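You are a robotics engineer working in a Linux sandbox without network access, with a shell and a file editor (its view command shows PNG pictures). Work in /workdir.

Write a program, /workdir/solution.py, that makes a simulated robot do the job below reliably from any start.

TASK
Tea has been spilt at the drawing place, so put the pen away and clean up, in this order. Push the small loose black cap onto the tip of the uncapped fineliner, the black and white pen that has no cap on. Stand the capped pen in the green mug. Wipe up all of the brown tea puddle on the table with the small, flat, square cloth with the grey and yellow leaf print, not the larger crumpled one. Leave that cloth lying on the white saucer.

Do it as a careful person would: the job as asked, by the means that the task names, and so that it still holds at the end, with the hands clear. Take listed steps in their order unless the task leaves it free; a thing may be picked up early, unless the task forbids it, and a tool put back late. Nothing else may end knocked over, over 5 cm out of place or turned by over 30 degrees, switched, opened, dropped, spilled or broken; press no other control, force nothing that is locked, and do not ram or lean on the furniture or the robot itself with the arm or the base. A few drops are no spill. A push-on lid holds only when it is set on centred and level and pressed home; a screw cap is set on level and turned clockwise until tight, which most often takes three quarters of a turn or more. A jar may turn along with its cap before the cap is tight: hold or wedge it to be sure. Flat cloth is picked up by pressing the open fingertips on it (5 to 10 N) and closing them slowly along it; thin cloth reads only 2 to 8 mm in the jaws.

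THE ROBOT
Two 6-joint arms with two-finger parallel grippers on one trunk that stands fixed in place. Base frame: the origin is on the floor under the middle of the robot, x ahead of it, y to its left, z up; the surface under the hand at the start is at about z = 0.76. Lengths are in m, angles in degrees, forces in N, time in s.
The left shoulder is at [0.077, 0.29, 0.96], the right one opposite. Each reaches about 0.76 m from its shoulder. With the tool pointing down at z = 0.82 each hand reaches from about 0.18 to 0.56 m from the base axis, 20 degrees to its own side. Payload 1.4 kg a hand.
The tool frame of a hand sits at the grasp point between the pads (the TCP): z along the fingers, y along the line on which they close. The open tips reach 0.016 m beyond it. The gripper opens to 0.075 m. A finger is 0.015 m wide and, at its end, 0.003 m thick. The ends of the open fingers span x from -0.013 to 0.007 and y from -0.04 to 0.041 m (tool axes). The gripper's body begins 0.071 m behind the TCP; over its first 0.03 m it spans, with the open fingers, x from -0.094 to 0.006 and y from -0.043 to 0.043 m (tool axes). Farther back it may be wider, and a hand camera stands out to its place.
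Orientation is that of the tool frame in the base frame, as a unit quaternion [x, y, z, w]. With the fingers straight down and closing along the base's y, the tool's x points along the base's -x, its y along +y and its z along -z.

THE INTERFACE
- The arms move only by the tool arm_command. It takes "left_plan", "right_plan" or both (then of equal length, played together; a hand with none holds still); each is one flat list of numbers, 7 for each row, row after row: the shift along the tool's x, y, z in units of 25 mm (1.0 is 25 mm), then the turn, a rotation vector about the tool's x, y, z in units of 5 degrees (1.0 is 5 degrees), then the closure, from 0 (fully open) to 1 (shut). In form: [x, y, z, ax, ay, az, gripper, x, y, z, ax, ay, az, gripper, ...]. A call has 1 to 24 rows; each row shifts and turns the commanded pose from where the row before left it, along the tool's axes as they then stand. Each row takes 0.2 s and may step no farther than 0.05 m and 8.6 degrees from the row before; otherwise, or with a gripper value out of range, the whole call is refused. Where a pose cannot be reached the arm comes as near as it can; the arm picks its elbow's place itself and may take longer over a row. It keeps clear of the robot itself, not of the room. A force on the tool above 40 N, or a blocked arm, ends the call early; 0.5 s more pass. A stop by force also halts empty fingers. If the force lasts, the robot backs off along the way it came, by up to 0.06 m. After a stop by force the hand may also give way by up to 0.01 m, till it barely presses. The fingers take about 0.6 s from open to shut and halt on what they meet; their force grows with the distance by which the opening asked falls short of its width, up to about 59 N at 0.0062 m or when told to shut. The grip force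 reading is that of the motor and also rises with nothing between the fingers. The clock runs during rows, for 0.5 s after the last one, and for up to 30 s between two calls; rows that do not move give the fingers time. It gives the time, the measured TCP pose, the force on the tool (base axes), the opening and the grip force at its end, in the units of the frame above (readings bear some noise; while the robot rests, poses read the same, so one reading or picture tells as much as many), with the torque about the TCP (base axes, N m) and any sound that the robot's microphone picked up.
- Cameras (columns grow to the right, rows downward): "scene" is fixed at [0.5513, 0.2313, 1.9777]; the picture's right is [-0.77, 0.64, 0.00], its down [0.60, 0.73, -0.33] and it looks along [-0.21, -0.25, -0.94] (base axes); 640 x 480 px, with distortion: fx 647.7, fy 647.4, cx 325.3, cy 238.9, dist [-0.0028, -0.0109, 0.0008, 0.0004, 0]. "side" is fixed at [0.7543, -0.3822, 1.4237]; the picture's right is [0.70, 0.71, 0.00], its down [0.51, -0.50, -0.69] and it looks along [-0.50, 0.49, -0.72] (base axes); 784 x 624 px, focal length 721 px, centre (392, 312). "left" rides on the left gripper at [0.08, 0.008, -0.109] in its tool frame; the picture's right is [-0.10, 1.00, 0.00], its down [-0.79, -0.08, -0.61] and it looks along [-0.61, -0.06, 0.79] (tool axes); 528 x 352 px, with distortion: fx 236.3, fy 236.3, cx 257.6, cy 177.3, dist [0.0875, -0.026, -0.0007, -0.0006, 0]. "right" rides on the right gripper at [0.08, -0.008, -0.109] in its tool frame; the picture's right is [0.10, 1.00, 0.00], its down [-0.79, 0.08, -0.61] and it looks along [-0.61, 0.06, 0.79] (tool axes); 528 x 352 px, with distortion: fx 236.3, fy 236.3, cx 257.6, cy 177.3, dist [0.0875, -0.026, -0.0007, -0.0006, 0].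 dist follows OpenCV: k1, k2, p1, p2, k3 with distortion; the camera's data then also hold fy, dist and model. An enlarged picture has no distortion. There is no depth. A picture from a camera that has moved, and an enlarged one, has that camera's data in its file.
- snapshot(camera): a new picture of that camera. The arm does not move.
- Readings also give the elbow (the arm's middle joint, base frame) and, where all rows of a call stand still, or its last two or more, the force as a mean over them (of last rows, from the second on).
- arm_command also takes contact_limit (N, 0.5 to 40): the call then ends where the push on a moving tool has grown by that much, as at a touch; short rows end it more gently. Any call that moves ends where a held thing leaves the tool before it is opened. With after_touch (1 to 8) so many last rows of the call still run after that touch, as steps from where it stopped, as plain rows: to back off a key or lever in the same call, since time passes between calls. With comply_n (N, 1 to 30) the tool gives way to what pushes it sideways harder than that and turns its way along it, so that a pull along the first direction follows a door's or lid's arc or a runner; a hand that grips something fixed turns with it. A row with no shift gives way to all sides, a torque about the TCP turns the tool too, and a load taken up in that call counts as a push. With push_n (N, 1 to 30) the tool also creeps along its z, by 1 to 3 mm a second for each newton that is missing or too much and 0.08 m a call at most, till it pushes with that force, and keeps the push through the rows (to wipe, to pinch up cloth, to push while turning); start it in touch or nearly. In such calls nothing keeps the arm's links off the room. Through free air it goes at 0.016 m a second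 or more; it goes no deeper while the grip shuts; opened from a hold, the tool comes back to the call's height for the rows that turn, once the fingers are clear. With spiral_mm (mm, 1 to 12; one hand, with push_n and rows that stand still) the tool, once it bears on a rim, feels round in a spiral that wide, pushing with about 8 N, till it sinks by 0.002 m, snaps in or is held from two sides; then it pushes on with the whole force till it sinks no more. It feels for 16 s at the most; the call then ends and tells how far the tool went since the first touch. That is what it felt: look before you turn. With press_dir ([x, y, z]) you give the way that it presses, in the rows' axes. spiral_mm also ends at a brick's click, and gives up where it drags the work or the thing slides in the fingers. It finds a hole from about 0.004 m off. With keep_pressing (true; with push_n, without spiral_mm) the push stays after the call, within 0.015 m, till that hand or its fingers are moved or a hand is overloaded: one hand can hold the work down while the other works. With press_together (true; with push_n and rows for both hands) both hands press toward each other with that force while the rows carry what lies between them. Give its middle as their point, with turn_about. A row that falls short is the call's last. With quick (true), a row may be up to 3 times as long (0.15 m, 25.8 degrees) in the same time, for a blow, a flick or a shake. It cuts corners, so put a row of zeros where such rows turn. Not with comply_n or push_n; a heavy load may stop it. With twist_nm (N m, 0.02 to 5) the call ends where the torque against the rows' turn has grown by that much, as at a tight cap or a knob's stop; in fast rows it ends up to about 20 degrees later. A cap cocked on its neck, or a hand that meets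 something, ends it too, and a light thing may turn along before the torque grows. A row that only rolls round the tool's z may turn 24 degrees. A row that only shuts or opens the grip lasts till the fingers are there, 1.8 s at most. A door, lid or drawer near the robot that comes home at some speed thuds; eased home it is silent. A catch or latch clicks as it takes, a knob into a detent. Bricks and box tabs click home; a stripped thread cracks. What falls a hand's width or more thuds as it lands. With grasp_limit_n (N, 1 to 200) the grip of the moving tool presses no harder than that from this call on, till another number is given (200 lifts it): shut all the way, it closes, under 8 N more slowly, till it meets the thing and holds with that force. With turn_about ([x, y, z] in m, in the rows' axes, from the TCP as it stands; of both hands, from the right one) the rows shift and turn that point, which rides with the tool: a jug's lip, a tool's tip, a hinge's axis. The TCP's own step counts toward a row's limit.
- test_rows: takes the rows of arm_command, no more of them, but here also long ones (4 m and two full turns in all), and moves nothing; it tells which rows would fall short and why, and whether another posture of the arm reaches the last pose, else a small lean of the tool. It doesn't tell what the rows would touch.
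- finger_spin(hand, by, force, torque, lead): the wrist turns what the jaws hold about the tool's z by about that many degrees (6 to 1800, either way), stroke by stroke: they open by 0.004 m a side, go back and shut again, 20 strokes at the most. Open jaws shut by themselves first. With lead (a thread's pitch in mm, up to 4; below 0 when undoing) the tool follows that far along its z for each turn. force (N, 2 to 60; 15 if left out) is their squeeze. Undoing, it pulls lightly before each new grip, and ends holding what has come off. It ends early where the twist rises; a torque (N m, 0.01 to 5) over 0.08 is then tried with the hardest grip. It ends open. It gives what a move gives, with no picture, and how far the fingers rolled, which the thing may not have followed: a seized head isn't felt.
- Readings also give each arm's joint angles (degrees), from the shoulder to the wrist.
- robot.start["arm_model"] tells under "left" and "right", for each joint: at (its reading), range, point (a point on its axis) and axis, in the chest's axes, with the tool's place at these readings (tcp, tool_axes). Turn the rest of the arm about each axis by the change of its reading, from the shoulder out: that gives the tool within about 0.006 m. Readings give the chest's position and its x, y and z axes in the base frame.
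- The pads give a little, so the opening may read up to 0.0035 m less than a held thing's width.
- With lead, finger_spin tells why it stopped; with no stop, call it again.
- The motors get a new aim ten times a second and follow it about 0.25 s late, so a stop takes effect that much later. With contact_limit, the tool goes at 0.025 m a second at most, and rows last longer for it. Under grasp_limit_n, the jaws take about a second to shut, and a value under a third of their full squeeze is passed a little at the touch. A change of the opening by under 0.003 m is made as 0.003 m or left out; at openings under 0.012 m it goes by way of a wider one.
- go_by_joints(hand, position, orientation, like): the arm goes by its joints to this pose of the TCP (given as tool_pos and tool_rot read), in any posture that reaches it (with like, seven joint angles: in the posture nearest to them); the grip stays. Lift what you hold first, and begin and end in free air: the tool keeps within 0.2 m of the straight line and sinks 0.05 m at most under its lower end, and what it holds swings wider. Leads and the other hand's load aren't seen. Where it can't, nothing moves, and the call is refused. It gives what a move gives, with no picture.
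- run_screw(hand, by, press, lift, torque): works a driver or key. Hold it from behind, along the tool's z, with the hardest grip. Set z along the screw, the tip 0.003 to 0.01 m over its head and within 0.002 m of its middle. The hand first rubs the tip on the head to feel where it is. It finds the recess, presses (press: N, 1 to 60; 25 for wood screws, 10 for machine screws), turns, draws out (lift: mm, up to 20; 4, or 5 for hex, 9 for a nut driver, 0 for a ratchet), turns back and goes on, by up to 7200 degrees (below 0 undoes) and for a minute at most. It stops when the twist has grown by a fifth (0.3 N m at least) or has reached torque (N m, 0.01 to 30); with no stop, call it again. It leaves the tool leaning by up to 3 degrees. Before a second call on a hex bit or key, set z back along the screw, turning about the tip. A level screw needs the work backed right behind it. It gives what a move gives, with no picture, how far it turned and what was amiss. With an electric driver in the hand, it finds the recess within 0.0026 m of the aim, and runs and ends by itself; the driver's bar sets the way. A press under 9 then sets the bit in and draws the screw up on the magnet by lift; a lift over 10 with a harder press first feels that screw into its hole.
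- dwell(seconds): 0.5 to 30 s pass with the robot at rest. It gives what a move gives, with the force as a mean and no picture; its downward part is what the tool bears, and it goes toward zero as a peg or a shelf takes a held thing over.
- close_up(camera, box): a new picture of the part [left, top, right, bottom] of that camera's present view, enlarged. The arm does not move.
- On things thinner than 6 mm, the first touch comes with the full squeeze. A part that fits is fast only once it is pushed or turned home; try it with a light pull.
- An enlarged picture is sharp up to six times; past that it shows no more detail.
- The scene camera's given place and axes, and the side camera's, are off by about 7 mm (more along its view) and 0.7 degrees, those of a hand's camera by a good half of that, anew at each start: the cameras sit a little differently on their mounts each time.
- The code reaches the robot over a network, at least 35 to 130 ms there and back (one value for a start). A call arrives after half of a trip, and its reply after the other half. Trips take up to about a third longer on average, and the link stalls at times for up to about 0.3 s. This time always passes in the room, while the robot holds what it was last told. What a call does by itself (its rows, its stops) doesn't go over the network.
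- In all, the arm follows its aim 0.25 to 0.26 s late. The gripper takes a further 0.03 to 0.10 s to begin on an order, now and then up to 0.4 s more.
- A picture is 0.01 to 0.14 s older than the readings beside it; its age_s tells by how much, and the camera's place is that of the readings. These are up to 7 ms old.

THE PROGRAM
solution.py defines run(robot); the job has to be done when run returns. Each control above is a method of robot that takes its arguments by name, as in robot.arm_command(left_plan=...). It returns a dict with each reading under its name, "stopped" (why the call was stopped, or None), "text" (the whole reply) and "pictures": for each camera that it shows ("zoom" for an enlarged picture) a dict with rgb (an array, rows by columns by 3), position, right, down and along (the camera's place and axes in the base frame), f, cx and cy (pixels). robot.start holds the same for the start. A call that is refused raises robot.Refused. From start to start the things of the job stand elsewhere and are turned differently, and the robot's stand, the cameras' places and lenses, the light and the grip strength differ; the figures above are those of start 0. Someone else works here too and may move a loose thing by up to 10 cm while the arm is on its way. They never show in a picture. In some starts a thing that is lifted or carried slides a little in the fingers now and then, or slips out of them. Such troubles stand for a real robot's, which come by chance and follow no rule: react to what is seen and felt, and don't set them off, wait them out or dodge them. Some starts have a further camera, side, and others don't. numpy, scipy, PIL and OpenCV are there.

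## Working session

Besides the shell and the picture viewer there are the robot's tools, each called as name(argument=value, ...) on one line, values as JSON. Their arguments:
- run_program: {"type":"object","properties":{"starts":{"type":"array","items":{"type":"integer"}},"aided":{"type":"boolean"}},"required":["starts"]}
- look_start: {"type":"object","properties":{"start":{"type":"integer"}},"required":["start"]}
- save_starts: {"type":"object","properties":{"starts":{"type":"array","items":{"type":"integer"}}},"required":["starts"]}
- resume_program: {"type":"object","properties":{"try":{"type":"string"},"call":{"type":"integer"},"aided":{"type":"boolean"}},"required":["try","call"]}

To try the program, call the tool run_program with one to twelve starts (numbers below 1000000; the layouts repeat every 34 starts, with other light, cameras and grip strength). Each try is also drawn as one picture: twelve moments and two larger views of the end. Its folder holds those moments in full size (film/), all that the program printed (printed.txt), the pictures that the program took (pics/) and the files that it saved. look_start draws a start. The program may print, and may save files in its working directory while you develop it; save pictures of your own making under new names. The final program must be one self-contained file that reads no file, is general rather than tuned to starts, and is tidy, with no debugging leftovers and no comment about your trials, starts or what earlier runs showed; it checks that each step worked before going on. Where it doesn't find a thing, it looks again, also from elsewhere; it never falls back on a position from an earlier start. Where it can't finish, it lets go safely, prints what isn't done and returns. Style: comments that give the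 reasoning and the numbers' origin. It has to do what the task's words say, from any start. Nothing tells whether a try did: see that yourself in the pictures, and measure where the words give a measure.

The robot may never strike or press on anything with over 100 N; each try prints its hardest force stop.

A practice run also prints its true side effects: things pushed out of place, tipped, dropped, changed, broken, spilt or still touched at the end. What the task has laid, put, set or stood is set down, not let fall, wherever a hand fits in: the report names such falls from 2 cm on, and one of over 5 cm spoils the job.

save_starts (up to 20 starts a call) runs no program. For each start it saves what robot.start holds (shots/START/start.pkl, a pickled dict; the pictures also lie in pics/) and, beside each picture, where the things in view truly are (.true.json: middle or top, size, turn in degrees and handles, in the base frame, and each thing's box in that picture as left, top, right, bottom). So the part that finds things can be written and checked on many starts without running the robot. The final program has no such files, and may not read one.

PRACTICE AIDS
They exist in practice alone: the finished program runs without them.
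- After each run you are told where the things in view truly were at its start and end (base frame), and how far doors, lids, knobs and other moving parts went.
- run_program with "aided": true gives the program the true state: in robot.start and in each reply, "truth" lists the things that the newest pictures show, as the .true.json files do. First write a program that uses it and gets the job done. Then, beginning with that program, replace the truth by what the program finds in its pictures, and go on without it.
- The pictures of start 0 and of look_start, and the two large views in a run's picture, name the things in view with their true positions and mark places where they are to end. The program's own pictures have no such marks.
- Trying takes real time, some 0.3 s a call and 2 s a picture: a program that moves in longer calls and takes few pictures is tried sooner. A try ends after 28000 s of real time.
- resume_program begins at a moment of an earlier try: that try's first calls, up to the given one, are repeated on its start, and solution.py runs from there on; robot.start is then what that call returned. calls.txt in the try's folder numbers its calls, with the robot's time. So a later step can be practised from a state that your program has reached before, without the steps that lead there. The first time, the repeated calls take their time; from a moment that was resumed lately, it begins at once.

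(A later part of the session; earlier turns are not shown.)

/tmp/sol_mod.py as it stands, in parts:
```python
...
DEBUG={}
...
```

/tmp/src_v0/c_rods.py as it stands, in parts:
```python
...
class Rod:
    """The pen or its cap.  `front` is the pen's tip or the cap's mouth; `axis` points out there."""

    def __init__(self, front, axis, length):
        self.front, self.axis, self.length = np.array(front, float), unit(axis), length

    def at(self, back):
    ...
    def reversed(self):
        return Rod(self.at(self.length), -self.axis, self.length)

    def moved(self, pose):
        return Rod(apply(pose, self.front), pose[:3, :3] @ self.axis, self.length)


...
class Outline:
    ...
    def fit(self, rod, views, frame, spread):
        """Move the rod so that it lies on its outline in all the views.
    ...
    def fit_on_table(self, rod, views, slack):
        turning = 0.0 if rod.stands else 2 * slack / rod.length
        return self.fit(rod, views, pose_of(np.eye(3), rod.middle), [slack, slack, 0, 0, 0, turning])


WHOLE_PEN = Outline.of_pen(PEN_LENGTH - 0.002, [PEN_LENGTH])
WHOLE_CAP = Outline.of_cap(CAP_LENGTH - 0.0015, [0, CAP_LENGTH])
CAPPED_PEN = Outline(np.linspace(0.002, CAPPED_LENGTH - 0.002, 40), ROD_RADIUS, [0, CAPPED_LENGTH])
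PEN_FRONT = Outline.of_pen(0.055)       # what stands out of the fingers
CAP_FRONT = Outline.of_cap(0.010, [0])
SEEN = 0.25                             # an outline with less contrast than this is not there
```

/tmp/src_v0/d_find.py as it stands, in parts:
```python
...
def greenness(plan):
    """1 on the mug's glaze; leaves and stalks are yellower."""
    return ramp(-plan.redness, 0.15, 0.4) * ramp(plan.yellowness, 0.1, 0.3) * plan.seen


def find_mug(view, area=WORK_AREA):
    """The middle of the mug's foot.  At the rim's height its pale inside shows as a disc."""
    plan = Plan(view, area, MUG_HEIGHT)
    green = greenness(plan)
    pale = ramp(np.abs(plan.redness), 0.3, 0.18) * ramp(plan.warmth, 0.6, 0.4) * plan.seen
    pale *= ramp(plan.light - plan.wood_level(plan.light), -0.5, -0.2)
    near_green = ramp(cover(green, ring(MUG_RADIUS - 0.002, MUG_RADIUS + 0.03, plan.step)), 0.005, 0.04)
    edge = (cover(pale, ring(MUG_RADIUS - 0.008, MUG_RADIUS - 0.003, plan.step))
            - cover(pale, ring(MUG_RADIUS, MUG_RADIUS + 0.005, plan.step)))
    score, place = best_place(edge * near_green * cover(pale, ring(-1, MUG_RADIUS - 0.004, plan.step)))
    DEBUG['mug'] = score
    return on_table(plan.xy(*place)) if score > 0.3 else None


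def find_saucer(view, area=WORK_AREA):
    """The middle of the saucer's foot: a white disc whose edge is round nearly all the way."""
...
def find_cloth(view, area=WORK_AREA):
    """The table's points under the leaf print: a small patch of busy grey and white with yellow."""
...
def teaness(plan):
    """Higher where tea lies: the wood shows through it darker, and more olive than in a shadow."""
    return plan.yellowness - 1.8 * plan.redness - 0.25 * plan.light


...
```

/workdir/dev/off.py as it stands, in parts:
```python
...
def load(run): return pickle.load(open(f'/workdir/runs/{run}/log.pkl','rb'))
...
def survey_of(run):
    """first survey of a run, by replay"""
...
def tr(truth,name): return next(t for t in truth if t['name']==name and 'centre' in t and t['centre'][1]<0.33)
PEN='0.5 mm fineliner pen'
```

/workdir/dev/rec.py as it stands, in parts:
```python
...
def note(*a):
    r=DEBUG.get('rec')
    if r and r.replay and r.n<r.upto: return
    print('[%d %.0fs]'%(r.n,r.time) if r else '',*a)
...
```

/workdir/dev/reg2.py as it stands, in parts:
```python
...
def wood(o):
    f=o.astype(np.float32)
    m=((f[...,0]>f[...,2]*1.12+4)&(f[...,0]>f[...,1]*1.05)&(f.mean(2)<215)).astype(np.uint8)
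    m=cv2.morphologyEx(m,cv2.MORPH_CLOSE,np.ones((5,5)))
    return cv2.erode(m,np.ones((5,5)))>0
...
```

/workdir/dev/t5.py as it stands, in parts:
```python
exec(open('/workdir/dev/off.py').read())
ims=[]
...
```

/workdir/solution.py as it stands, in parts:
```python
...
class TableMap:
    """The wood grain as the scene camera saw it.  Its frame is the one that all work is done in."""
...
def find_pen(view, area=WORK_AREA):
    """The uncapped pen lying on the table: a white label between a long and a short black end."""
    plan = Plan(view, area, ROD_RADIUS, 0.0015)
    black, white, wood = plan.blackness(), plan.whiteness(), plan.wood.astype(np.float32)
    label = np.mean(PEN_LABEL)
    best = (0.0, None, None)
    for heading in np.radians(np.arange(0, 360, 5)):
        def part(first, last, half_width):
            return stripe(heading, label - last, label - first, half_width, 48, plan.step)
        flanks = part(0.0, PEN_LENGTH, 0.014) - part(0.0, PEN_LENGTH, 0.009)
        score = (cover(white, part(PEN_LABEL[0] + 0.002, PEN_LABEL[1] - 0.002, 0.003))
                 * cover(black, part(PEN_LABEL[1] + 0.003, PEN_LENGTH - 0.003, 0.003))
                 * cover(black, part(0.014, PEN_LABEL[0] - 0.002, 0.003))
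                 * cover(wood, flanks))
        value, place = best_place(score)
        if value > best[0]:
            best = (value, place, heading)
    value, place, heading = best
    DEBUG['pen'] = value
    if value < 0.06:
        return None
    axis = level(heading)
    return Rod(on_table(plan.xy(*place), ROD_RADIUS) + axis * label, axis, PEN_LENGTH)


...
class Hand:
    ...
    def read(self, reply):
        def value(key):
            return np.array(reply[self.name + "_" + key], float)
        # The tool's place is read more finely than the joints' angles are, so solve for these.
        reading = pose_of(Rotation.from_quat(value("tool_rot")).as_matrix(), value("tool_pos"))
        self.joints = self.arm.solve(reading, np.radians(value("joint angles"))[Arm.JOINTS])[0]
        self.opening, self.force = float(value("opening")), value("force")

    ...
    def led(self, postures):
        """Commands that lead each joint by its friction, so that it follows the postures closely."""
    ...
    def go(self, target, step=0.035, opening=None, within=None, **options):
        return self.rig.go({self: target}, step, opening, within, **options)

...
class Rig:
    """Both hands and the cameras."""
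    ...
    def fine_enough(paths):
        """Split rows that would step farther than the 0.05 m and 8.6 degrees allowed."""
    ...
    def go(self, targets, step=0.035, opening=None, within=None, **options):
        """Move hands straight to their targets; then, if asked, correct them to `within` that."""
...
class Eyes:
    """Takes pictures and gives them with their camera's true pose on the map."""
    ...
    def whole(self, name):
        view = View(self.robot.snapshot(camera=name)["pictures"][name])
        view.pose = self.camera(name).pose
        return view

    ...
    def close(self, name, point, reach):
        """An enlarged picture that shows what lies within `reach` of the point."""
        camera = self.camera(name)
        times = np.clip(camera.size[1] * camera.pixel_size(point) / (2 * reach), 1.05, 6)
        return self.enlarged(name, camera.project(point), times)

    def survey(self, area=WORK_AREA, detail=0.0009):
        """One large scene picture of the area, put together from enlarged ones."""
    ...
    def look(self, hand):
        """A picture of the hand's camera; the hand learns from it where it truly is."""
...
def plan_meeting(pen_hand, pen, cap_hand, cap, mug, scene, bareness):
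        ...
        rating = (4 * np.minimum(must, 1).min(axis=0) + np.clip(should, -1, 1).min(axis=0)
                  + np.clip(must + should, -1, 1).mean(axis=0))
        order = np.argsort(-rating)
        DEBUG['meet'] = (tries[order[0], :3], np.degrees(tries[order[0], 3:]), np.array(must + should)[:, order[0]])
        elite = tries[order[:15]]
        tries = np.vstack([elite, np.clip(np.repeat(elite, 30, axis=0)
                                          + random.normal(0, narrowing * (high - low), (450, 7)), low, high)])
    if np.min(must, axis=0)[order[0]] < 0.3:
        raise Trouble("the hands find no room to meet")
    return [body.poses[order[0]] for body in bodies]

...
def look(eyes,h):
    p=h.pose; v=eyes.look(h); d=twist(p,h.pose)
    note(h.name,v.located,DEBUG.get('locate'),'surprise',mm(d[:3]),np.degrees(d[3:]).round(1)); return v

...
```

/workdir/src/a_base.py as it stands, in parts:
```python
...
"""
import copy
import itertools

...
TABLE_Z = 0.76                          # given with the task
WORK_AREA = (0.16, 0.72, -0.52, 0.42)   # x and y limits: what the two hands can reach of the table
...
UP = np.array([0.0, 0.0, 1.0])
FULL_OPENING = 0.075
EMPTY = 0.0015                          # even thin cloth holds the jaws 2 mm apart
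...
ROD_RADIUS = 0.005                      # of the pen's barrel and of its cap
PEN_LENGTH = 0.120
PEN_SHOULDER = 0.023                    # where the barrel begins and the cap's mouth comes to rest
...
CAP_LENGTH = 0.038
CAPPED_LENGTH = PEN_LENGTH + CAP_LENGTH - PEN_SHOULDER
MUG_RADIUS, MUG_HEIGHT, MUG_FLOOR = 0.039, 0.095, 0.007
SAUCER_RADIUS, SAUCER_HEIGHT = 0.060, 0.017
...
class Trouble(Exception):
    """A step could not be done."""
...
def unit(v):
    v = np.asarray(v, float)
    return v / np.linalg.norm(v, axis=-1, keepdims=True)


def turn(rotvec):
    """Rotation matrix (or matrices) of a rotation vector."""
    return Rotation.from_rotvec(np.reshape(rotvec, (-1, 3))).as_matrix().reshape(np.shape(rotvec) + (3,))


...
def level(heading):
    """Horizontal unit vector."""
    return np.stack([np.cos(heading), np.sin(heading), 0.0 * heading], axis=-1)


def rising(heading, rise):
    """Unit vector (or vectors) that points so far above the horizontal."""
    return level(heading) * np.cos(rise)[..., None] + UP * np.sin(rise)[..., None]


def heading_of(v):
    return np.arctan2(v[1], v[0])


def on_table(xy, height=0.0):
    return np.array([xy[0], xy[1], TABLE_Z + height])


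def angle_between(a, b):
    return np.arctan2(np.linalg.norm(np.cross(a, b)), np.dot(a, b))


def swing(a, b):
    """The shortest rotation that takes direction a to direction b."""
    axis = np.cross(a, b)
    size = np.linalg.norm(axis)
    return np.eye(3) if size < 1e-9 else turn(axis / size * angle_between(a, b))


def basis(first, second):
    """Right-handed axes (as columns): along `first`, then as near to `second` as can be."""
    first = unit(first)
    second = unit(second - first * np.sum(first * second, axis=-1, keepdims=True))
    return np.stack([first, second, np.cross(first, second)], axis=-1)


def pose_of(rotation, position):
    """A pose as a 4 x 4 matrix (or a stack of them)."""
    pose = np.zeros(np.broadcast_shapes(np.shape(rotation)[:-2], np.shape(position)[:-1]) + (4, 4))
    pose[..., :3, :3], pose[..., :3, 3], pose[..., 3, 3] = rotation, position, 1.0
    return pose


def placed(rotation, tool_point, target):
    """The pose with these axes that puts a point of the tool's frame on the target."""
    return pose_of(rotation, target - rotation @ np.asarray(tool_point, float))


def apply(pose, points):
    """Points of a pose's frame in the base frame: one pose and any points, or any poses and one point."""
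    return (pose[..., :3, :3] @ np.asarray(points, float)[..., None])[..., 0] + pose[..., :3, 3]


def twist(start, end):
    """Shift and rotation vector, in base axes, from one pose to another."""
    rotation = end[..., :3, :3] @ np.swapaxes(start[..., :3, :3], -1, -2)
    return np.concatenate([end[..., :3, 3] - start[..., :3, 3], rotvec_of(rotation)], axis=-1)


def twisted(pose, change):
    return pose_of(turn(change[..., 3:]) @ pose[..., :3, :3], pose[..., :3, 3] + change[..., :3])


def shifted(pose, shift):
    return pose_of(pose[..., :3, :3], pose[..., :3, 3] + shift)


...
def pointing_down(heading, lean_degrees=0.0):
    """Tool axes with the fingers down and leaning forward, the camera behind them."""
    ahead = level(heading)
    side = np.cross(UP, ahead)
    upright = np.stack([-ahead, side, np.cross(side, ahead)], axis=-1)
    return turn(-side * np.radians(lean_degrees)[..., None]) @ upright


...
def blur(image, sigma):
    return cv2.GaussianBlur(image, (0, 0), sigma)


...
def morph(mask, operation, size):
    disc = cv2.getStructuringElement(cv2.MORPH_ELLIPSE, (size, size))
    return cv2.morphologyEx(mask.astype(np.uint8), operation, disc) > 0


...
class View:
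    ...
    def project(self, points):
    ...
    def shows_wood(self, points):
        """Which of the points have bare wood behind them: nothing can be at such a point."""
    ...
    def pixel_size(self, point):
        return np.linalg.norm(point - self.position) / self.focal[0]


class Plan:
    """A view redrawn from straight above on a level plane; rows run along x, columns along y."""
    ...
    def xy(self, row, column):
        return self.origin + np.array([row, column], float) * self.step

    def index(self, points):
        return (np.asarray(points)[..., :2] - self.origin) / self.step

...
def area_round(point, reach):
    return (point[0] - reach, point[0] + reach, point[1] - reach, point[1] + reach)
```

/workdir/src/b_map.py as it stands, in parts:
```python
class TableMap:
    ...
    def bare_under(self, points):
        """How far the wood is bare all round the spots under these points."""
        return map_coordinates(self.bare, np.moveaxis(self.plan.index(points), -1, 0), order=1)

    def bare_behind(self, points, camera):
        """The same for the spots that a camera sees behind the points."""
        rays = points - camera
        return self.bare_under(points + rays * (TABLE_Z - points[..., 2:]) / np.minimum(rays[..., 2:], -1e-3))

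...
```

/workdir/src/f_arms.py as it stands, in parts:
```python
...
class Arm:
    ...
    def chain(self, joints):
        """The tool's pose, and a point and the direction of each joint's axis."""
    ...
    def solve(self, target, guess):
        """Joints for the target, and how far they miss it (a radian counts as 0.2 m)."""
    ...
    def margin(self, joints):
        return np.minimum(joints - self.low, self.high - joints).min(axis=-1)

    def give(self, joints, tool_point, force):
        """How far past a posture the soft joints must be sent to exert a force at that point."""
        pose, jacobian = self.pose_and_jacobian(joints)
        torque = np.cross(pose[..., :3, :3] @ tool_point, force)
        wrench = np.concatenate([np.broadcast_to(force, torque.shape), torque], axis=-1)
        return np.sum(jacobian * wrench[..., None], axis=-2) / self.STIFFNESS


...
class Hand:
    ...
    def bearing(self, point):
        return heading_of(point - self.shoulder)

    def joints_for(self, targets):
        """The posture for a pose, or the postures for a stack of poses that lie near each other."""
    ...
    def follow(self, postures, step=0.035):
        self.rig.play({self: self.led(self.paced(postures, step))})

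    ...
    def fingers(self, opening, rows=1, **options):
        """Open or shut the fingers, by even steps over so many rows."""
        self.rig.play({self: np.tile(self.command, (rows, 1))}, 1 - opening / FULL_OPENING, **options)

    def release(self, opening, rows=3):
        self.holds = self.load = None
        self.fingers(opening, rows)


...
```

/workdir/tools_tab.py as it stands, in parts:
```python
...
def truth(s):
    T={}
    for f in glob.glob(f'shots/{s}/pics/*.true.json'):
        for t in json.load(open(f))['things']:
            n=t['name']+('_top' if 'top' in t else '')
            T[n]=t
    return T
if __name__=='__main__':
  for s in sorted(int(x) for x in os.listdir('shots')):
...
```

```bash
cd /workdir && rm src/h_meet.py && cat > src/h_room.py <<'E'


# ---------------------------------------------------------------------------------- room to move

FINGERTIP = np.array([0.004, 0.0, 0.016])       # in the tool's frame: what touches the table first
HOVER = 0.06                                    # a hand arrives this far above its work
TILT = np.radians(13)                           # the pen enters its cap at this slant

# Spheres (tool x, y, z, radius) that cover the hand.  For the fingers, y is a share of the opening.
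FINGER_SPHERES = np.array([(-0.002, 0.5, 0.008, 0.009), (-0.008, 0.5, -0.008, 0.016), (-0.022, 0.35, -0.035, 0.026)])
GRIPPER_SPHERES = np.array([(x, y, -0.07, 0.02) for x in (-0.078, -0.044, -0.01) for y in (-0.028, 0, 0.028)]
                           + [(-0.06, 0, -0.05, 0.022), (-0.043, 0, -0.11, 0.033), (-0.043, 0, -0.15, 0.035),
                              (0.02, 0, -0.12, 0.01), (0.05, 0, -0.12, 0.012), (0.08, 0, -0.12, 0.02)])
SHOULDER_PLATE = np.array([(0.06, 0.0, 0.84), (0.125, 0.5, 0.033)])     # middle and half sizes


class Body:
    """Spheres round a hand, its load and its arm, for a stack of postures."""

    def __init__(self, hand, joints, opening=None, loaded=True):
        error = hand.misreading.at(hand.joints)
        poses, points, _ = hand.arm.chain(joints)
        self.hand, self.poses, self.margin = hand, twisted(poses, error), hand.arm.margin(joints)
        opening = hand.opening if opening is None else opening
        tips = [FINGER_SPHERES * [1, side * opening, 1, 1] for side in (-1, 1)]
        if loaded and hand.load:
            tips.append(np.column_stack([hand.load.at(np.linspace(0, hand.load.length, 6)),
                                         np.full(6, hand.load.radius)]))
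        spheres = np.vstack(tips + [GRIPPER_SPHERES])
        shoulder, elbow, wrist, wrist_end = np.moveaxis(points[..., 1:5, :] + error[:3], -2, 0)
        links = np.stack([wrist_end, *np.linspace(wrist, elbow, 6), *np.linspace(elbow, shoulder, 5)[1:3]], axis=-2)
        self.centres = np.concatenate([apply(self.poses[..., None, :, :], spheres[:, :3]), links], axis=-2)
        self.radii = np.append(spheres[:, 3], np.full(links.shape[-2], 0.045))
        self.heights = self.centres[..., 2] - TABLE_Z - self.radii
        self.rest = slice(sum(map(len, tips)), None)        # the spheres that have no business at the table

    @classmethod
    def at(cls, hand, poses, **options):
        """The same for tool poses; those out of reach get a margin below zero."""
        joints, miss = hand.arm.solve(twisted(poses, -hand.misreading.at(hand.joints)), hand.arm.home)
        body = cls(hand, joints, **options)
        body.margin = np.where(miss < 0.001, body.margin, -20 * miss)
        return body

    def gap_to(self, other):
        apart = np.linalg.norm(self.centres[..., :, None, :] - other.centres[..., None, :, :], axis=-1)
        return (apart - self.radii[:, None] - other.radii).min(axis=(-2, -1))

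    def gap_to_post(self, foot, radius, height):
        beside = np.linalg.norm(self.centres[..., :2] - foot[:2], axis=-1) - radius
        above = self.centres[..., 2] - TABLE_Z - height
        outside = np.hypot(np.maximum(beside, 0), np.maximum(above, 0))
        return (outside + np.minimum(np.maximum(beside, above), 0) - self.radii).min(axis=-1)

    def gap_to_sight(self, point, camera, spheres=slice(None)):
        """How clear of this body the line of sight from a point to a camera is."""
        ray = unit(camera - point)[..., None, :]
        offsets = self.centres - point[..., None, :]
        along = np.maximum(np.sum(offsets * ray, axis=-1, keepdims=True), 0)
        return (np.linalg.norm(offsets - along * ray, axis=-1) - self.radii)[..., spheres].min(axis=-1)


def search(limits, rate, count=400):
    """Rate random tries within the limits, and narrow the search round the best.

    `rate` gives two lists of marks: for what must be, and for what should be.  A mark is 0 at the
    limit and 1 where there is enough.  Gives the best try and its worst mark of the first kind.
    """
    low, high = np.transpose(limits)
    random = np.random.default_rng(0)
    tries = random.uniform(low, high, (count, len(low)))
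    for narrowing in (0.12, 0.06, 0.03, 0.0):
        must, should = (np.array([np.reshape(mark, (len(tries), -1)).min(axis=1) for mark in marks])
                        for marks in rate(tries))
        rating = (4 * np.minimum(must, 1).min(axis=0) + np.clip(should, -1, 1).min(axis=0)
                  + np.clip(np.vstack([must, should]), -1, 1).mean(axis=0))
        order = np.argsort(-rating)
        DEBUG['marks'] = (must[:, order[0]].round(2), should[:, order[0]].round(2), tries[order[0]])
        elite = tries[order[:10]]
        drawn = np.repeat(elite, count // 30, axis=0)
        tries = np.vstack([elite, np.clip(drawn + random.normal(0, narrowing * (high - low), drawn.shape), low, high)])
    return elite[0], must[:, order[0]].min()


def holding(load, front, heading, rise, roll):
    """Tool poses that put a held rod's front there, pointing that way and rolled about its axis."""
    axis, side = rising(heading, rise), level(heading + np.pi / 2)
    across = side * np.cos(roll)[..., None] + np.cross(axis, side) * np.sin(roll)[..., None]
    return placed(basis(axis, across) @ basis(load.axis, np.array([0.0, 1.0, 0.0])).T, load.front, front)


class Room:
    """Knows what the hands must keep clear of, and chooses poses and ways that do."""

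    CLUTTER = 0.06      # the height assumed for whatever else is on the table
    ENOUGH = 0.2        # a plan with a worse mark than this is not carried out

    def __init__(self, rig, eyes):
        self.rig, self.eyes = rig, eyes
        self.places = {}                # by name: where each thing was last seen

    def posts(self):
        """Upright cylinders (name, foot, radius, height) round the things that stand up."""
        mug, saucer, cap, stood = (self.places.get(name) for name in ("mug", "saucer", "cap", "stood pen"))
        if mug is not None:
            yield "mug", mug.foot, MUG_RADIUS, MUG_HEIGHT
            for reach in (0.05, 0.065):
                yield "mug", mug.foot + reach * mug.handle, 0.012, MUG_HEIGHT - 0.01
            if stood is not None:
                yield "mug", mug.foot + MUG_RADIUS * stood, 0.025, MUG_HEIGHT + 0.03
        if saucer is not None:
            yield "saucer", saucer, SAUCER_RADIUS, SAUCER_HEIGHT
        if cap is not None and cap.stands:
            yield "cap", cap.front, 2 * ROD_RADIUS, CAP_LENGTH

    def marks(self, body, but=None):
        """Marks for reach and for the gaps to table, robot and things; and one for the gap to clutter."""
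        other = self.rig.other(body.hand)
        outside = np.maximum(np.abs(body.centres - SHOULDER_PLATE[0]) - SHOULDER_PLATE[1], 0)
        gaps = [body.heights[..., body.rest].min(axis=-1), (np.linalg.norm(outside, axis=-1) - body.radii).min(axis=-1),
                body.gap_to(Body(other, other.joints))]
        gaps += [body.gap_to_post(*post) for name, *post in self.posts() if name != but]
        clutter = np.maximum(self.eyes.map.bare_under(body.centres) - body.radii, body.heights - self.CLUTTER)
        return [body.margin / np.radians(20), np.min(gaps, axis=0) / 0.03], [1 + clutter[..., body.rest] / 0.06]

    def over_bare_wood(self, hand, poses):
        """A mark for what lies under the load, should it slip out."""
        ends = hand.load.at(np.array([0, 0.5, 1]) * hand.load.length)
        return self.eyes.map.bare_under(apply(poses[..., None, :, :], ends)).mean(axis=-1) / 0.06

    def travel(self, hand, target, but=None):
        """Go to the target by a way that is clear, short and low: a bulge on the straight way in joints."""
        goal = hand.joints_for(target)
        parts = np.linspace(0, 1, 17)[1:-1, None]

        def way(bulge):
            return hand.joints + parts * (goal - hand.joints) + np.sin(np.pi * parts) ** 0.7 * bulge[..., None, :]

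        def rate(tries):
            body = Body(hand, way(tries))
            (reach, gap), should = self.marks(body, but)
            lowest = body.heights.min(axis=-1)
            should += [np.minimum(gap, 1).mean(axis=1), 1 - np.linalg.norm(tries, axis=1) / 1.5]
            if hand.load:
                should += [np.minimum(self.over_bare_wood(hand, body.poses), 1).mean(axis=1), 1.2 - lowest / 0.3]
            return [3 * reach, gap, lowest / 0.03], should
        bulge, mark = search(np.multiply.outer([0.35, 0.45, 0.45, 0.5, 0.3, 0.3], [-1, 1]), rate, 200)
        if mark < -0.3:
            raise Trouble(f"the {hand.name} hand finds no clear way")
        hand.follow(np.vstack([way(bulge), goal]))

    def axes_for(self, hand, spots, headings, leans=(10, 42), rolls=(0, 0), liked=None, but=None, **options):
        """Tool axes with which the fingertips can be at all the spots and above them, and their mark."""
        spots = np.vstack([spots, spots + HOVER * UP])

        def axes(tries):
            heading, lean, roll = np.transpose(tries)
            return turn(level(heading) * np.radians(roll)[..., None]) @ pointing_down(heading, lean)

        def rate(tries):
            must, should = self.marks(Body.at(hand, placed(axes(tries)[:, None], FINGERTIP, spots), **options), but)
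            should += [1 - np.abs(tries[:, 1] - 20) / 40, 1 - np.abs(tries[:, 2]) / 40]
            return must, should + ([liked(tries[:, 0])] if liked else [])
        best, mark = search([headings, leans, rolls], rate, 150)
        return axes(best), mark

    def aside(self, hand, points):
        """A pose in which a loaded hand waits low over bare wood and leaves the points in sight."""
        camera = self.eyes.camera("scene").position

        def poses(tries):
            x, y, height, heading, lean = np.transpose(tries)
            return pose_of(pointing_down(heading, lean), np.stack([x, y, TABLE_Z + height], axis=-1))

        def rate(tries):
            body = Body.at(hand, poses(tries))
            must, should = self.marks(body)
            lowest = body.heights.min(axis=-1)
            should += [self.over_bare_wood(hand, body.poses), 1.2 - lowest / 0.2]
            return must + [lowest / 0.035], should + [body.gap_to_sight(point, camera) / 0.05 for point in points]
        return poses(search([(0.25, 0.58), (-0.42, 0.36), (0.05, 0.2), (-2.0, 2.0), (0, 60)], rate, 1500)[0])

    def meeting(self, pen_hand, cap_hand):
        """Poses in which the hands hold the pen's tip before the cap's mouth, and their mark.

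        The cap hand's camera and the scene camera have to see that from clearly different sides,
        against bare wood.
        """
        scene = self.eyes.camera("scene").position

        def poses(tries, tilt=0.0):
            heading, rise, pen_roll, cap_roll = np.transpose(tries)[3:]
            return (holding(pen_hand.load, tries[..., :3], heading, rise + tilt, pen_roll),
                    holding(cap_hand.load, tries[..., :3], heading + np.pi, -rise, cap_roll))

        def rate(tries):
            mouth, axis = tries[:, :3], rising(tries[:, 3], tries[:, 4])
            level_pen, cap = (Body.at(hand, pose, loaded=False) for hand, pose in zip((pen_hand, cap_hand), poses(tries)))
            tilted_pen = Body.at(pen_hand, poses(tries, TILT)[0], loaded=False)
            must, should = self.marks(cap)
            for pen in (level_pen, tilted_pen):
                must += self.marks(pen, beside=cap)[0] + [pen.heights.min(axis=-1) / 0.04]
            eye = (cap.poses @ cap_hand.mount)[:, :3, 3]
            planes = [np.cross(unit(camera - mouth), axis) for camera in (eye, scene)]
            should += [np.linalg.norm(np.cross(*planes), axis=1) / 0.6, -unit(mouth - eye)[:, 2] / 0.6]
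            for point in (mouth + 0.012 * axis, mouth - 0.04 * axis):
                should += [body.gap_to_sight(point, scene, slice(2, None)) / 0.015 for body in (tilted_pen, cap)]
                should += [self.eyes.map.bare_behind(point, camera) / 0.025 for camera in (eye, scene)]
            return must, should
        best, mark = search([(0.30, 0.48), (-0.10, 0.12), (TABLE_Z + 0.07, TABLE_Z + 0.13),
                             *np.radians([(-115, -40), (5, 40), (-60, 60), (-150, 150)])], rate, 1500)
        return (*poses(best), mark)
E
```

```text
(no output)
```

```bash
cd /workdir && python3 - <<'E'
p='src/h_room.py'; s=open(p).read()
s=s.replace('''        tips = [FINGER_SPHERES * [1, side * opening, 1, 1] for side in (-1, 1)]
''','''        fingers = FINGER_SPHERES[:, None] * [[1, -opening, 1, 1], [1, opening, 1, 1]]
        tips = [fingers[0], fingers[1]]
''').replace("np.vstack(tips + [GRIPPER_SPHERES])","np.vstack(tips + [fingers[2], GRIPPER_SPHERES])")
s=s.replace('''    def marks(self, body, but=None):
        """Marks for reach and for the gaps to table, robot and things; and one for the gap to clutter."""
        other = self.rig.other(body.hand)
''','''    def marks(self, body, but=None, other=None):
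        """Marks for reach and for the gaps to table, robot and things; and one for the gap to clutter."""
        other = other or Body(self.rig.other(body.hand), self.rig.other(body.hand).joints)
''').replace("body.gap_to(Body(other, other.joints))]","body.gap_to(other)]")
a=s.index('        def poses(tries, tilt=0.0):')
s=s[:a]+'''        def pen_poses(tries, depth=0.0, tilt=0.0):
            heading, rise, roll, _ = np.transpose(tries)[3:]
            return holding(pen_hand.load, tries[..., :3] + depth * rising(heading, rise), heading, rise + tilt, roll)

        def cap_poses(tries):
            heading, rise, _, roll = np.transpose(tries)[3:]
            return holding(cap_hand.load, tries[..., :3], heading + np.pi, -rise, roll)

        def rate(tries):
            mouth, axis = tries[:, :3], rising(tries[:, 3], tries[:, 4])
            cap = Body.at(cap_hand, cap_poses(tries), loaded=False)
            entering, home = (Body.at(pen_hand, poses, loaded=False)
                              for poses in (pen_poses(tries, tilt=TILT), pen_poses(tries, depth=PEN_SHOULDER)))
            must, should = self.marks(cap)
            for pen in (entering, home):
                must += self.marks(pen, other=cap)[0] + [pen.heights / 0.03]
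            eye = (cap.poses @ cap_hand.mount)[:, :3, 3]
            planes = [np.cross(unit(camera - mouth), axis) for camera in (eye, scene)]
            should += [np.linalg.norm(np.cross(*planes), axis=1) / 0.6, -unit(mouth - eye)[:, 2] / 0.6]
            for point in (mouth + 0.012 * axis, mouth - 0.04 * axis):
                should += [body.gap_to_sight(point, scene, body.rest) / 0.015 for body in (entering, cap)]
                should += [self.eyes.map.bare_behind(point, camera) / 0.025 for camera in (eye, scene)]
            return must, should
        best, mark = search([(0.30, 0.48), (-0.10, 0.12), (TABLE_Z + 0.07, TABLE_Z + 0.13),
                             *np.radians([(-115, -40), (5, 40), (-60, 60), (-150, 150)])], rate, 1500)
        return pen_poses(best), cap_poses(best), mark

    def into_mug(self, hand, away_from):
        """Poses with the pen's foot over the mug and on its floor, and their mark.

        The pen is set down leaning, as it will come to rest, so that it has little left to topple.
        """
        mug = self.places["mug"].foot

        def poses(tries):
            heading, slant, roll = np.transpose(tries)
            return [holding(hand.load, foot, heading, slant - np.pi / 2, roll)
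                    for foot in (mug + (MUG_HEIGHT + 0.03) * UP, mug + MUG_FLOOR * UP + 0.014 * level(heading))]

        def rate(tries):
            over, inside = poses(tries)
            must, should = self.marks(Body.at(hand, over))
            must += self.marks(Body.at(hand, inside, opening=0.04, loaded=False))[0]
            return must, should + [tries[:, 1] / np.radians(20), 0.7 + 0.3 * level(tries[:, 0]) @ unit(away_from - mug)]
        best, mark = search(np.radians([(-180, 180), (8, 20), (-180, 180)]), rate, 1000)
        return *poses(best), mark

    def onto_table(self, hand, near, heading):
        """A pose that sets the load down on bare wood: a cap that stood upright again, all else flat."""
        upright = hand.holds == "cap" and hand.load.axis[2] > 0.8

        def poses(tries):
            x, y, way, rise, roll = np.transpose(tries)
            front = np.stack([x, y, TABLE_Z + hand.load.radius * np.cos(rise)], axis=-1)
            return holding(hand.load, front + level(way) * np.cos(rise)[..., None] * hand.load.length / 2, way, rise, roll)

        def rate(tries):
            body = Body.at(hand, poses(tries))
            must, should = self.marks(body)
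            must += [self.over_bare_wood(hand, body.poses), 1 + body.heights[:, :2] / 0.01]
            should += [1 - np.linalg.norm(tries[:, :2] - near[:2], axis=1) / 0.3, 1 + (not upright) * tries[:, 3] / 0.3,
                       0.5 + 0.5 * np.cos(tries[:, 2] - heading)]
            return must, should
        rises = (-90, -90) if upright else (-25, 0)
        return poses(search([(0.28, 0.55), (-0.3, 0.3), *np.radians([(-180, 180), rises, (-180, 180)])], rate, 3000)[0])
'''
open(p,'w').write(s)

p='src/c_rods.py'; s=open(p).read()
s=s.replace('''    def __init__(self, front, axis, length):
        self.front, self.axis, self.length = np.array(front, float), unit(axis), length
''','''    def __init__(self, front, axis, length, radius=ROD_RADIUS):
        self.front, self.axis, self.length, self.radius = np.array(front, float), unit(axis), length, radius
''').replace("Rod(self.at(self.length), -self.axis, self.length)","Rod(self.at(self.length), -self.axis, self.length, self.radius)").replace("pose[:3, :3] @ self.axis, self.length)","pose[:3, :3] @ self.axis, self.length, self.radius)")
open(p,'w').write(s)

p='src/d_find.py'; s=open(p).read()
s=s.replace('''def find_mug(view, area=WORK_AREA):
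    """The middle of the mug's foot.  At the rim's height its pale inside shows as a disc."""
''','''Mug = collections.namedtuple("Mug", "foot handle")      # the middle of its foot, and its handle's direction


def handle_of(view, foot):
    """Toward the green that shows beside the mug's body; if none does, the handle is behind that."""
    plan = Plan(view, area_round(foot, 0.1), MUG_HEIGHT / 2)
    rays = plan.points - view.position
    heights = np.linspace(-MUG_HEIGHT / 2, MUG_HEIGHT / 2, 9)[:, None, None, None]
    passing = np.linalg.norm((plan.points + rays / rays[..., 2:] * heights - foot)[..., :2], axis=-1).min(axis=0)
    beside = (greenness(plan) > 0.5) & (passing > MUG_RADIUS + 0.004) & (passing < 2.1 * MUG_RADIUS)
    toward = plan.points[beside].mean(axis=0) - foot if beside.sum() > 30 else foot - view.position
    return level(heading_of(toward))


def find_mug(view, area=WORK_AREA):
    """At the rim's height the mug's pale inside shows as a disc, with green beside it."""
''').replace('''    return on_table(plan.xy(*place)) if score > 0.3 else None


def find_saucer''','''    foot = on_table(plan.xy(*place))
    return Mug(foot, handle_of(view, foot)) if score > 0.3 else None


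def pen_in_mug(view, foot):
    """Whether something long and black shows against the mug's pale inside."""
    plan = Plan(view, area_round(foot, MUG_RADIUS), MUG_HEIGHT)
    inside = (np.linalg.norm(plan.points[..., :2] - foot[:2], axis=2) < MUG_RADIUS - 0.004) & plan.seen
    black = morph(inside & (plan.light < np.percentile(plan.light[inside], 70) - 0.9), cv2.MORPH_OPEN, 3)
    DEBUG['in mug'] = int(black.sum())
    return 40 < black.sum() < 0.3 * inside.sum()


def find_saucer''')
s+='''

def tea_left(before, after, puddle):
    """The points of the puddle that look in the later view as they did before it was wiped."""
    plans = [Plan(view, area_round(puddle.mean(axis=0), 0.09)) for view in (before, after)]
    was_wet = np.zeros(plans[0].seen.shape, bool)
    was_wet[tuple(np.round(plans[0].index(puddle)).astype(int).T)] = True
    change = blur(teaness(plans[0]) - teaness(plans[1]), 1.2)
    dry = plans[0].wood & plans[1].wood & ~morph(was_wet, cv2.MORPH_DILATE, 15)
    change -= np.median(change[dry])
    DEBUG['tea'] = (change, was_wet)
    still_wet = morph(was_wet, cv2.MORPH_ERODE, 5) & (change < max(0.4 * np.percentile(change[was_wet], 75), 0.04))
    return plans[0].points[morph(still_wet & plans[1].wood, cv2.MORPH_OPEN, 5)]


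FINDERS = {"pen": find_pen, "cap": find_cap, "capped pen": find_capped_pen, "mug": find_mug,
           "saucer": find_saucer, "cloth": find_cloth, "puddle": find_puddle}
'''
open(p,'w').write(s)
p='src/a_base.py'; s=open(p).read()
s=s.replace("import copy\n","import collections\nimport copy\n")
open(p,'w').write(s)
E
cat > src/j_job.py <<'E'


# ---------------------------------------------------------------------------------- the job

OUTLINES = {"pen": WHOLE_PEN, "cap": WHOLE_CAP, "capped pen": CAPPED_PEN}
CLOTH_BUNDLE = Rod((-0.025, 0.0, 0.025), (-1.0, 0.0, 0.0), 0.05, 0.025)     # in the tool's frame
MIDDLE = on_table((0.40, 0.0))                  # both hands work well here


def middle_of(place):
    if isinstance(place, Rod):
        return place.middle
    return place.foot if isinstance(place, Mug) else np.reshape(place, (-1, 3)).mean(axis=0)


def circle(centre, radius, count=24):
    return centre + radius * level(np.arange(count) * 2 * np.pi / count)


class Job:
    """The steps of the job.  Each can be begun again after Trouble, from whatever state that left."""

    def __init__(self, robot):
        self.rig = Rig(robot)
        self.left, self.right = self.rig.hands
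        self.eyes = Eyes(self.rig)
        self.room = Room(self.rig, self.eyes)
        self.places = self.room.places
        self.done = []

    # ------------------------------------------------------------------------------ looking

    def parking(self, hand):
        """Beside the table's near edge, out of every camera's way."""
        side = 1 if hand is self.left else -1
        return pose_of(pointing_down(side * np.pi / 4), [0.2, side * 0.52, 0.97])

    def look_round(self):
        for hand in self.rig.hands:
            hand.go(self.parking(hand), 0.04)
        view = self.eyes.survey()
        self.eyes.map = TableMap(view)
        for name in ("pen", "cap", "mug", "saucer", "cloth", "puddle"):
            self.places[name] = FINDERS[name](view)

    def travel(self, hand, target, but=None):
        lowest = Body(hand, hand.joints).heights.min()
        if lowest < 0.025:
            hand.go(shifted(hand.pose, (0.045 - lowest) * UP), 0.015)
        self.room.travel(hand, target, but)

    def park(self, hand):
        if np.linalg.norm(twist(hand.pose, self.parking(hand))) > 0.1:
            self.travel(hand, self.parking(hand))
            hand.fingers(FULL_OPENING)

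    def uncover(self, point, reach):
        """Move the hands so that the scene camera sees all that lies within reach of the point."""
        for hand in sorted(self.rig.hands, key=lambda hand: bool(hand.holds)):
            if hand.holds:
                self.travel(hand, self.room.aside(hand, [point, *circle(point, reach, 6)]))
            else:
                self.park(hand)

    def views(self, near):
        """Views of the table, first from the scene camera and then from a free hand's."""
        self.uncover(near, 0.07)
        yield self.eyes.survey()
        for hand in self.rig.hands:
            if hand.holds:
                self.travel(hand, self.room.aside(hand, [hand.rod.middle, *circle(hand.rod.middle, 0.07, 6)]))
                yield self.eyes.survey()
        for hand, side in zip(self.rig.hands, (1, -1)):
            if not hand.holds:
                for y in (0.25, 0.05):
                    spot = np.array([0.43, side * y, TABLE_Z + 0.18])
                    self.travel(hand, pose_of(pointing_down(hand.bearing(spot), 35), spot))
                    yield self.eyes.look(hand)
                self.park(hand)

    def find(self, name, near=MIDDLE):
        """Where the thing is; it is looked for if that is not known."""
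        views = self.views(self.lost.pop(name, near)) if self.places.get(name) is None else ()
        for view in views:
            self.places[name] = FINDERS[name](view)
            if self.places[name] is not None:
                break
        if self.places[name] is None:
            raise Trouble(f"the {name} is nowhere to be seen")
        return self.places[name]

    lost = {}

    def forget(self, name):
        self.lost[name] = middle_of(self.places.pop(name))

    def check_places(self, hand):
        """Look from the hand and from above.  Where bare wood shows in a thing's place, it was moved."""
        seen_from_hand = self.eyes.look(hand)
        views = [self.eyes.whole("scene")] + [seen_from_hand] * seen_from_hand.located
        for name in ("mug", "saucer", "cloth"):
            if self.places.get(name) is None:
                continue
            middle = middle_of(self.places[name])
            if name == "mug":
                points = np.vstack([circle(middle + height * UP, MUG_RADIUS - 0.009) for height in (0.01, MUG_HEIGHT)])
            elif name == "saucer":
                points = circle(middle + SAUCER_HEIGHT * UP, SAUCER_RADIUS - 0.01)
            else:
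                points = middle + 0.7 * (self.places[name][::37] - middle)
            bare = max(view.shows_wood(points).mean() for view in views)
            DEBUG.setdefault('bare', {})[name] = round(float(bare), 2)
            if bare > 0.06:
                self.forget(name)
                raise Trouble(f"the {name} has been moved")
        return seen_from_hand

    # ------------------------------------------------------------------------------ pen and cap

    def holder_of(self, name):
        return next((hand for hand in self.rig.hands if hand.holds == name), None)

    def set_down(self, hand, heading=0.0):
        """Put what the hand holds on bare wood, and take the hand off it."""
        name = hand.holds
        if name == "cloth":
            spot = max(circle(MIDDLE, 0.04, 8), key=self.eyes.map.bare_under)
            self.lay_cloth(hand, spot, self.room.axes_for(hand, spot + 0.02 * UP, hand.bearing(spot) + np.array([-1, 1]))[0])
        else:
            target = self.room.onto_table(hand, MIDDLE, heading)
            self.travel(hand, shifted(target, 0.05 * UP))
            self.eyes.look(hand)
            hand.go(target, 0.008)
            hand.release(0.03)
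            hand.go(shifted(hand.pose, HOVER * UP), 0.015)
        self.lost[name] = hand.pose[:3, 3] - HOVER * UP
        self.park(hand)

    def plan_grasp(self, hand, name, rod, backward=False):
        """Tool axes for taking the rod, how far behind its front it is taken, and the plan's mark."""
        if rod.stands:
            back, headings = 0.020, hand.bearing(rod.front) + np.radians([-60, 30])
        else:
            back = {"pen": 0.075, "cap": 0.028, "capped pen": CAPPED_LENGTH - 0.02}[name]
            headings = np.repeat(heading_of(-rod.axis if backward else rod.axis), 2)
        axes, mark = self.room.axes_for(hand, rod.at(back), headings, (5, 38), but=name, opening=0.04)
        return axes, back, mark

    def pick(self, hand, name, rod, axes, back):
        """Take the rod.  On the way down the hand's camera checks twice that it is where it was."""
        def pose(height):
            if rod.stands:      # the pads reach a little past the grip, and leave the mouth free
                return placed(axes, (0.0, 0.0, 0.012), rod.at(back) + height * UP)
            return placed(axes, FINGERTIP, on_table(rod.at(back), height - 0.001))
        hand.fingers(FULL_OPENING)
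        self.travel(hand, pose(HOVER))
        for height in (0.032, 0.0):
            view = self.check_places(hand) if height else self.eyes.look(hand)
            seen, contrast = OUTLINES[name].fit_on_table(rod, [view], 0.0015)
            DEBUG['pick'](self, hand, name, rod, seen, contrast, view)
            if contrast < SEEN or np.linalg.norm(seen.middle - rod.middle) > 0.012:
                self.forget(name)
                raise Trouble(f"the {name} has been moved")
            rod = seen
            if height:
                hand.go(pose(height), 0.02, within=0.0015)
        hand.fingers(0.034)
        hand.go(pose(0.0), 0.007, within=0.001 if rod.stands else None)
        self.forget(name)
        if name == "cap":       # close gently, or the first finger to arrive knocks it over
            hand.fingers(0.018)
            hand.fingers(0.0, grasp_limit_n=7)
        hand.fingers(0.0, grasp_limit_n=200)
        hand.fingers(0.0, 2)
        if not 0.006 < hand.opening < 0.0135:
            hand.release(0.034)
            raise Trouble(f"the fingers missed the {name}")
        held = rod.moved(np.linalg.inv(hand.pose))      # the fingers centre it between them
        hand.holds, hand.load = name, Rod(held.front * [1, 0, 1], held.axis * [1, 0, 1], held.length)
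        hand.go(shifted(hand.pose, 0.045 * UP), 0.015)

    def fetch(self, hand, name):
        """Have the pen or the cap in that hand, in a way that lets the two meet."""
        while hand.holds != name:
            if hand.holds:
                self.set_down(hand)
            rod = self.find(name)
            other = self.rig.other(hand)
            if other.holds:
                self.travel(other, self.room.aside(other, [rod.middle, *circle(rod.middle, 0.06, 6)]))
            axes, back, mark = self.plan_grasp(hand, name, rod)
            if mark < Room.ENOUGH:
                raise Trouble(f"the {name} lies out of reach")
            self.pick(hand, name, rod, axes, back)

    def measure_meeting(self):
        """Look at the pen's tip and the cap's mouth from two sides, to learn how they lie in the hands."""
        spot = (self.left.rod.at(0.03) + self.right.rod.at(0.01)) / 2
        reach = 0.035 + np.linalg.norm(self.left.rod.front - self.right.rod.front) / 2
        self.eyes.look(self.right)
        views = [self.eyes.close(camera, spot, reach) for camera in ("right", "scene")]
        for hand, outline, spread in ((self.left, PEN_FRONT, [0.002, 0.0015, 0.002, 0.01, 0.025, 0.01]),
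                                      (self.right, CAP_FRONT, [0.001, 0.0007, 0.001, 0.01, 0.02, 0.01])):
            seen, contrast = outline.fit(hand.rod, views, hand.pose, spread)
            DEBUG['meet'](self, hand, outline, seen, contrast, views)
            if contrast < SEEN:
                self.set_down(hand)
                raise Trouble("a part is not seen where the hand should hold it")
            hand.load = seen.moved(np.linalg.inv(hand.pose))

    def pen_before_cap(self, tilt, tip):
        """The left hand's pose with the pen so tilted, and its tip there: into the cap, up, across."""
        cap, pose = self.right.rod, self.left.pose
        axes = basis(-cap.axis, UP)
        rotation = swing(self.left.rod.axis, axes @ [np.cos(tilt), np.sin(tilt), 0.0]) @ pose[:3, :3]
        return placed(rotation, self.left.load.front, cap.front + axes @ tip)

    def tip_in_cap(self):
        """Where the readings put the pen's tip: into the cap, up and across."""
        cap = self.right.rod
        return (self.left.rod.front - cap.front) @ basis(-cap.axis, UP)

    def press(self, postures, forces, leads=(0.0, 0.0)):
        """Rows in which pen and cap push on each other with these forces: into the cap, up and across."""
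        forces = np.array(forces) @ basis(-self.right.rod.axis, UP).T
        self.rig.play({hand: np.clip(joints + lead + hand.arm.give(joints, hand.load.front, way * forces),
                                     hand.arm.low, hand.arm.high)
                       for hand, joints, lead, way in zip(self.rig.hands, postures, leads, (1, -1))})

    def enter_cap(self):
        """Get the pen's tip into the cap's mouth, and slide it in.  False if it went astray.

        The tip's cone fits the mouth too closely to go in straight.  Tilted, its lower edge dips in
        first; pressed down on that edge and brought in line, it then centres itself.
        """
        left, right = self.rig.hands
        aim = np.array([-0.001, 0.0013, 0.0])       # the tip looks a little longer than it is
        for short in (0.012, 0.003, 0.0, 0.0, 0.0):
            left.go(self.pen_before_cap(TILT, aim - [short, 0, 0]), 0.01, within=0.0007)
            self.measure_meeting()
            DEBUG['tip'](self, 'aim')
            if not short and np.all(np.abs(self.tip_in_cap() - aim) < [0.002, 0.0008, 0.0008]):
                break
        steps = [(TILT, (0.002, 0.0013, 0), (0.3, 0, 0)), (TILT, (0.002, 0.0013, 0), (2, 0, 0)),
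                 (TILT, (0.002, 0.0005, 0), (2, -1.5, 0)), (TILT / 2, (0.003, 0, 0), (2, -1.2, 0)),
                 (0.0, (0.003, 0, 0), (2, -1.2, 0))]
        postures = left.joints_for(np.array([self.pen_before_cap(tilt, tip) for tilt, tip, _ in steps]))
        steady, leads = right.joints, [hand.command - hand.joints for hand in self.rig.hands]
        posture, force = left.joints, np.zeros(3)
        for next_posture, (_, _, next_force) in zip(postures, steps):
            self.press([np.linspace(posture, next_posture, 9)[1:], steady], np.linspace(force, next_force, 9)[1:], leads)
            posture, force = next_posture, next_force
            DEBUG['tip'](self, 'enter')
        for _ in range(6):
            depth, *aside = self.tip_in_cap()
            if np.linalg.norm(aside) > 0.005 or depth > PEN_SHOULDER - 0.003:
                break
            self.press([left.joints_for(self.pen_before_cap(0.0, (depth, 0, 0))), steady], [(3, 0, 0)] * 4, leads)
            DEBUG['tip'](self, 'slide')
        depth, *aside = self.tip_in_cap()
        return np.linalg.norm(aside) < 0.004 and 0.012 < depth < PEN_SHOULDER + 0.008

    def pulse(self, force):
        """Build a force up along the pen and let it off again, within one call: a call that ends
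        with the joints wound up counts as blocked, and the robot's backing off would pull the cap off."""
        rise = np.append(np.linspace(0, force, 7)[1:], force)
        self.press([hand.joints for hand in self.rig.hands], np.outer(np.append(rise, rise[::-1] - force / 6), (1, 0, 0)))
        DEBUG['tip'](self, 'pulse %g' % force)

    def snap_cap(self):
        """Push the cap home.  It is fast if it is heard to snap, or if it withstands a light pull."""
        for force in (15, 22):
            self.rig.heard = ""
            self.pulse(force)
            if "snap" in self.rig.heard and "pop" not in self.rig.heard:
                return True
        depth = self.tip_in_cap()[0]
        self.pulse(-3.5)        # a loose cap slides at 2 N, a fast one holds over 5 N
        return self.tip_in_cap()[0] > max(depth, PEN_SHOULDER) - 0.003

    def cap_pen(self):
        left, right = self.rig.hands
        self.find("mug")
        self.fetch(left, "pen")
        self.fetch(right, "cap")
        pen_pose, cap_pose, mark = self.room.meeting(left, right)
        DEBUG['say']('meeting', DEBUG['marks'])
        if mark < Room.ENOUGH:
            self.set_down(right)
            raise Trouble("the hands find no room to meet")
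        self.travel(right, cap_pose)
        right.go(cap_pose, within=0.002)
        self.eyes.look(right)
        self.travel(left, shifted(pen_pose, 0.05 * right.rod.axis))
        left.go(shifted(pen_pose, 0.03 * right.rod.axis), 0.015)
        self.eyes.look(left)
        self.measure_meeting()
        if not (self.enter_cap() and self.snap_cap()):
            left.go(shifted(left.pose, 0.05 * right.rod.axis), 0.008)
            raise Trouble("the cap did not go on")
        pen = left.rod.reversed().moved(np.linalg.inv(right.pose))
        right.holds, right.load = "capped pen", Rod(pen.front, pen.axis, CAPPED_LENGTH)
        left.release(0.035)
        left.go(shifted(left.pose, -0.045 * left.pose[:3, 2]), 0.012)
        self.park(left)

    def stand_pen(self):
        mug = self.find("mug")
        hand = self.holder_of("capped pen")
        if hand is None:
            raise Trouble("the pen is lost")
        over, inside, mark = self.room.into_mug(hand, middle_of(self.find("puddle")))
        DEBUG['say']('mug', DEBUG['marks'])
        if mark < Room.ENOUGH:
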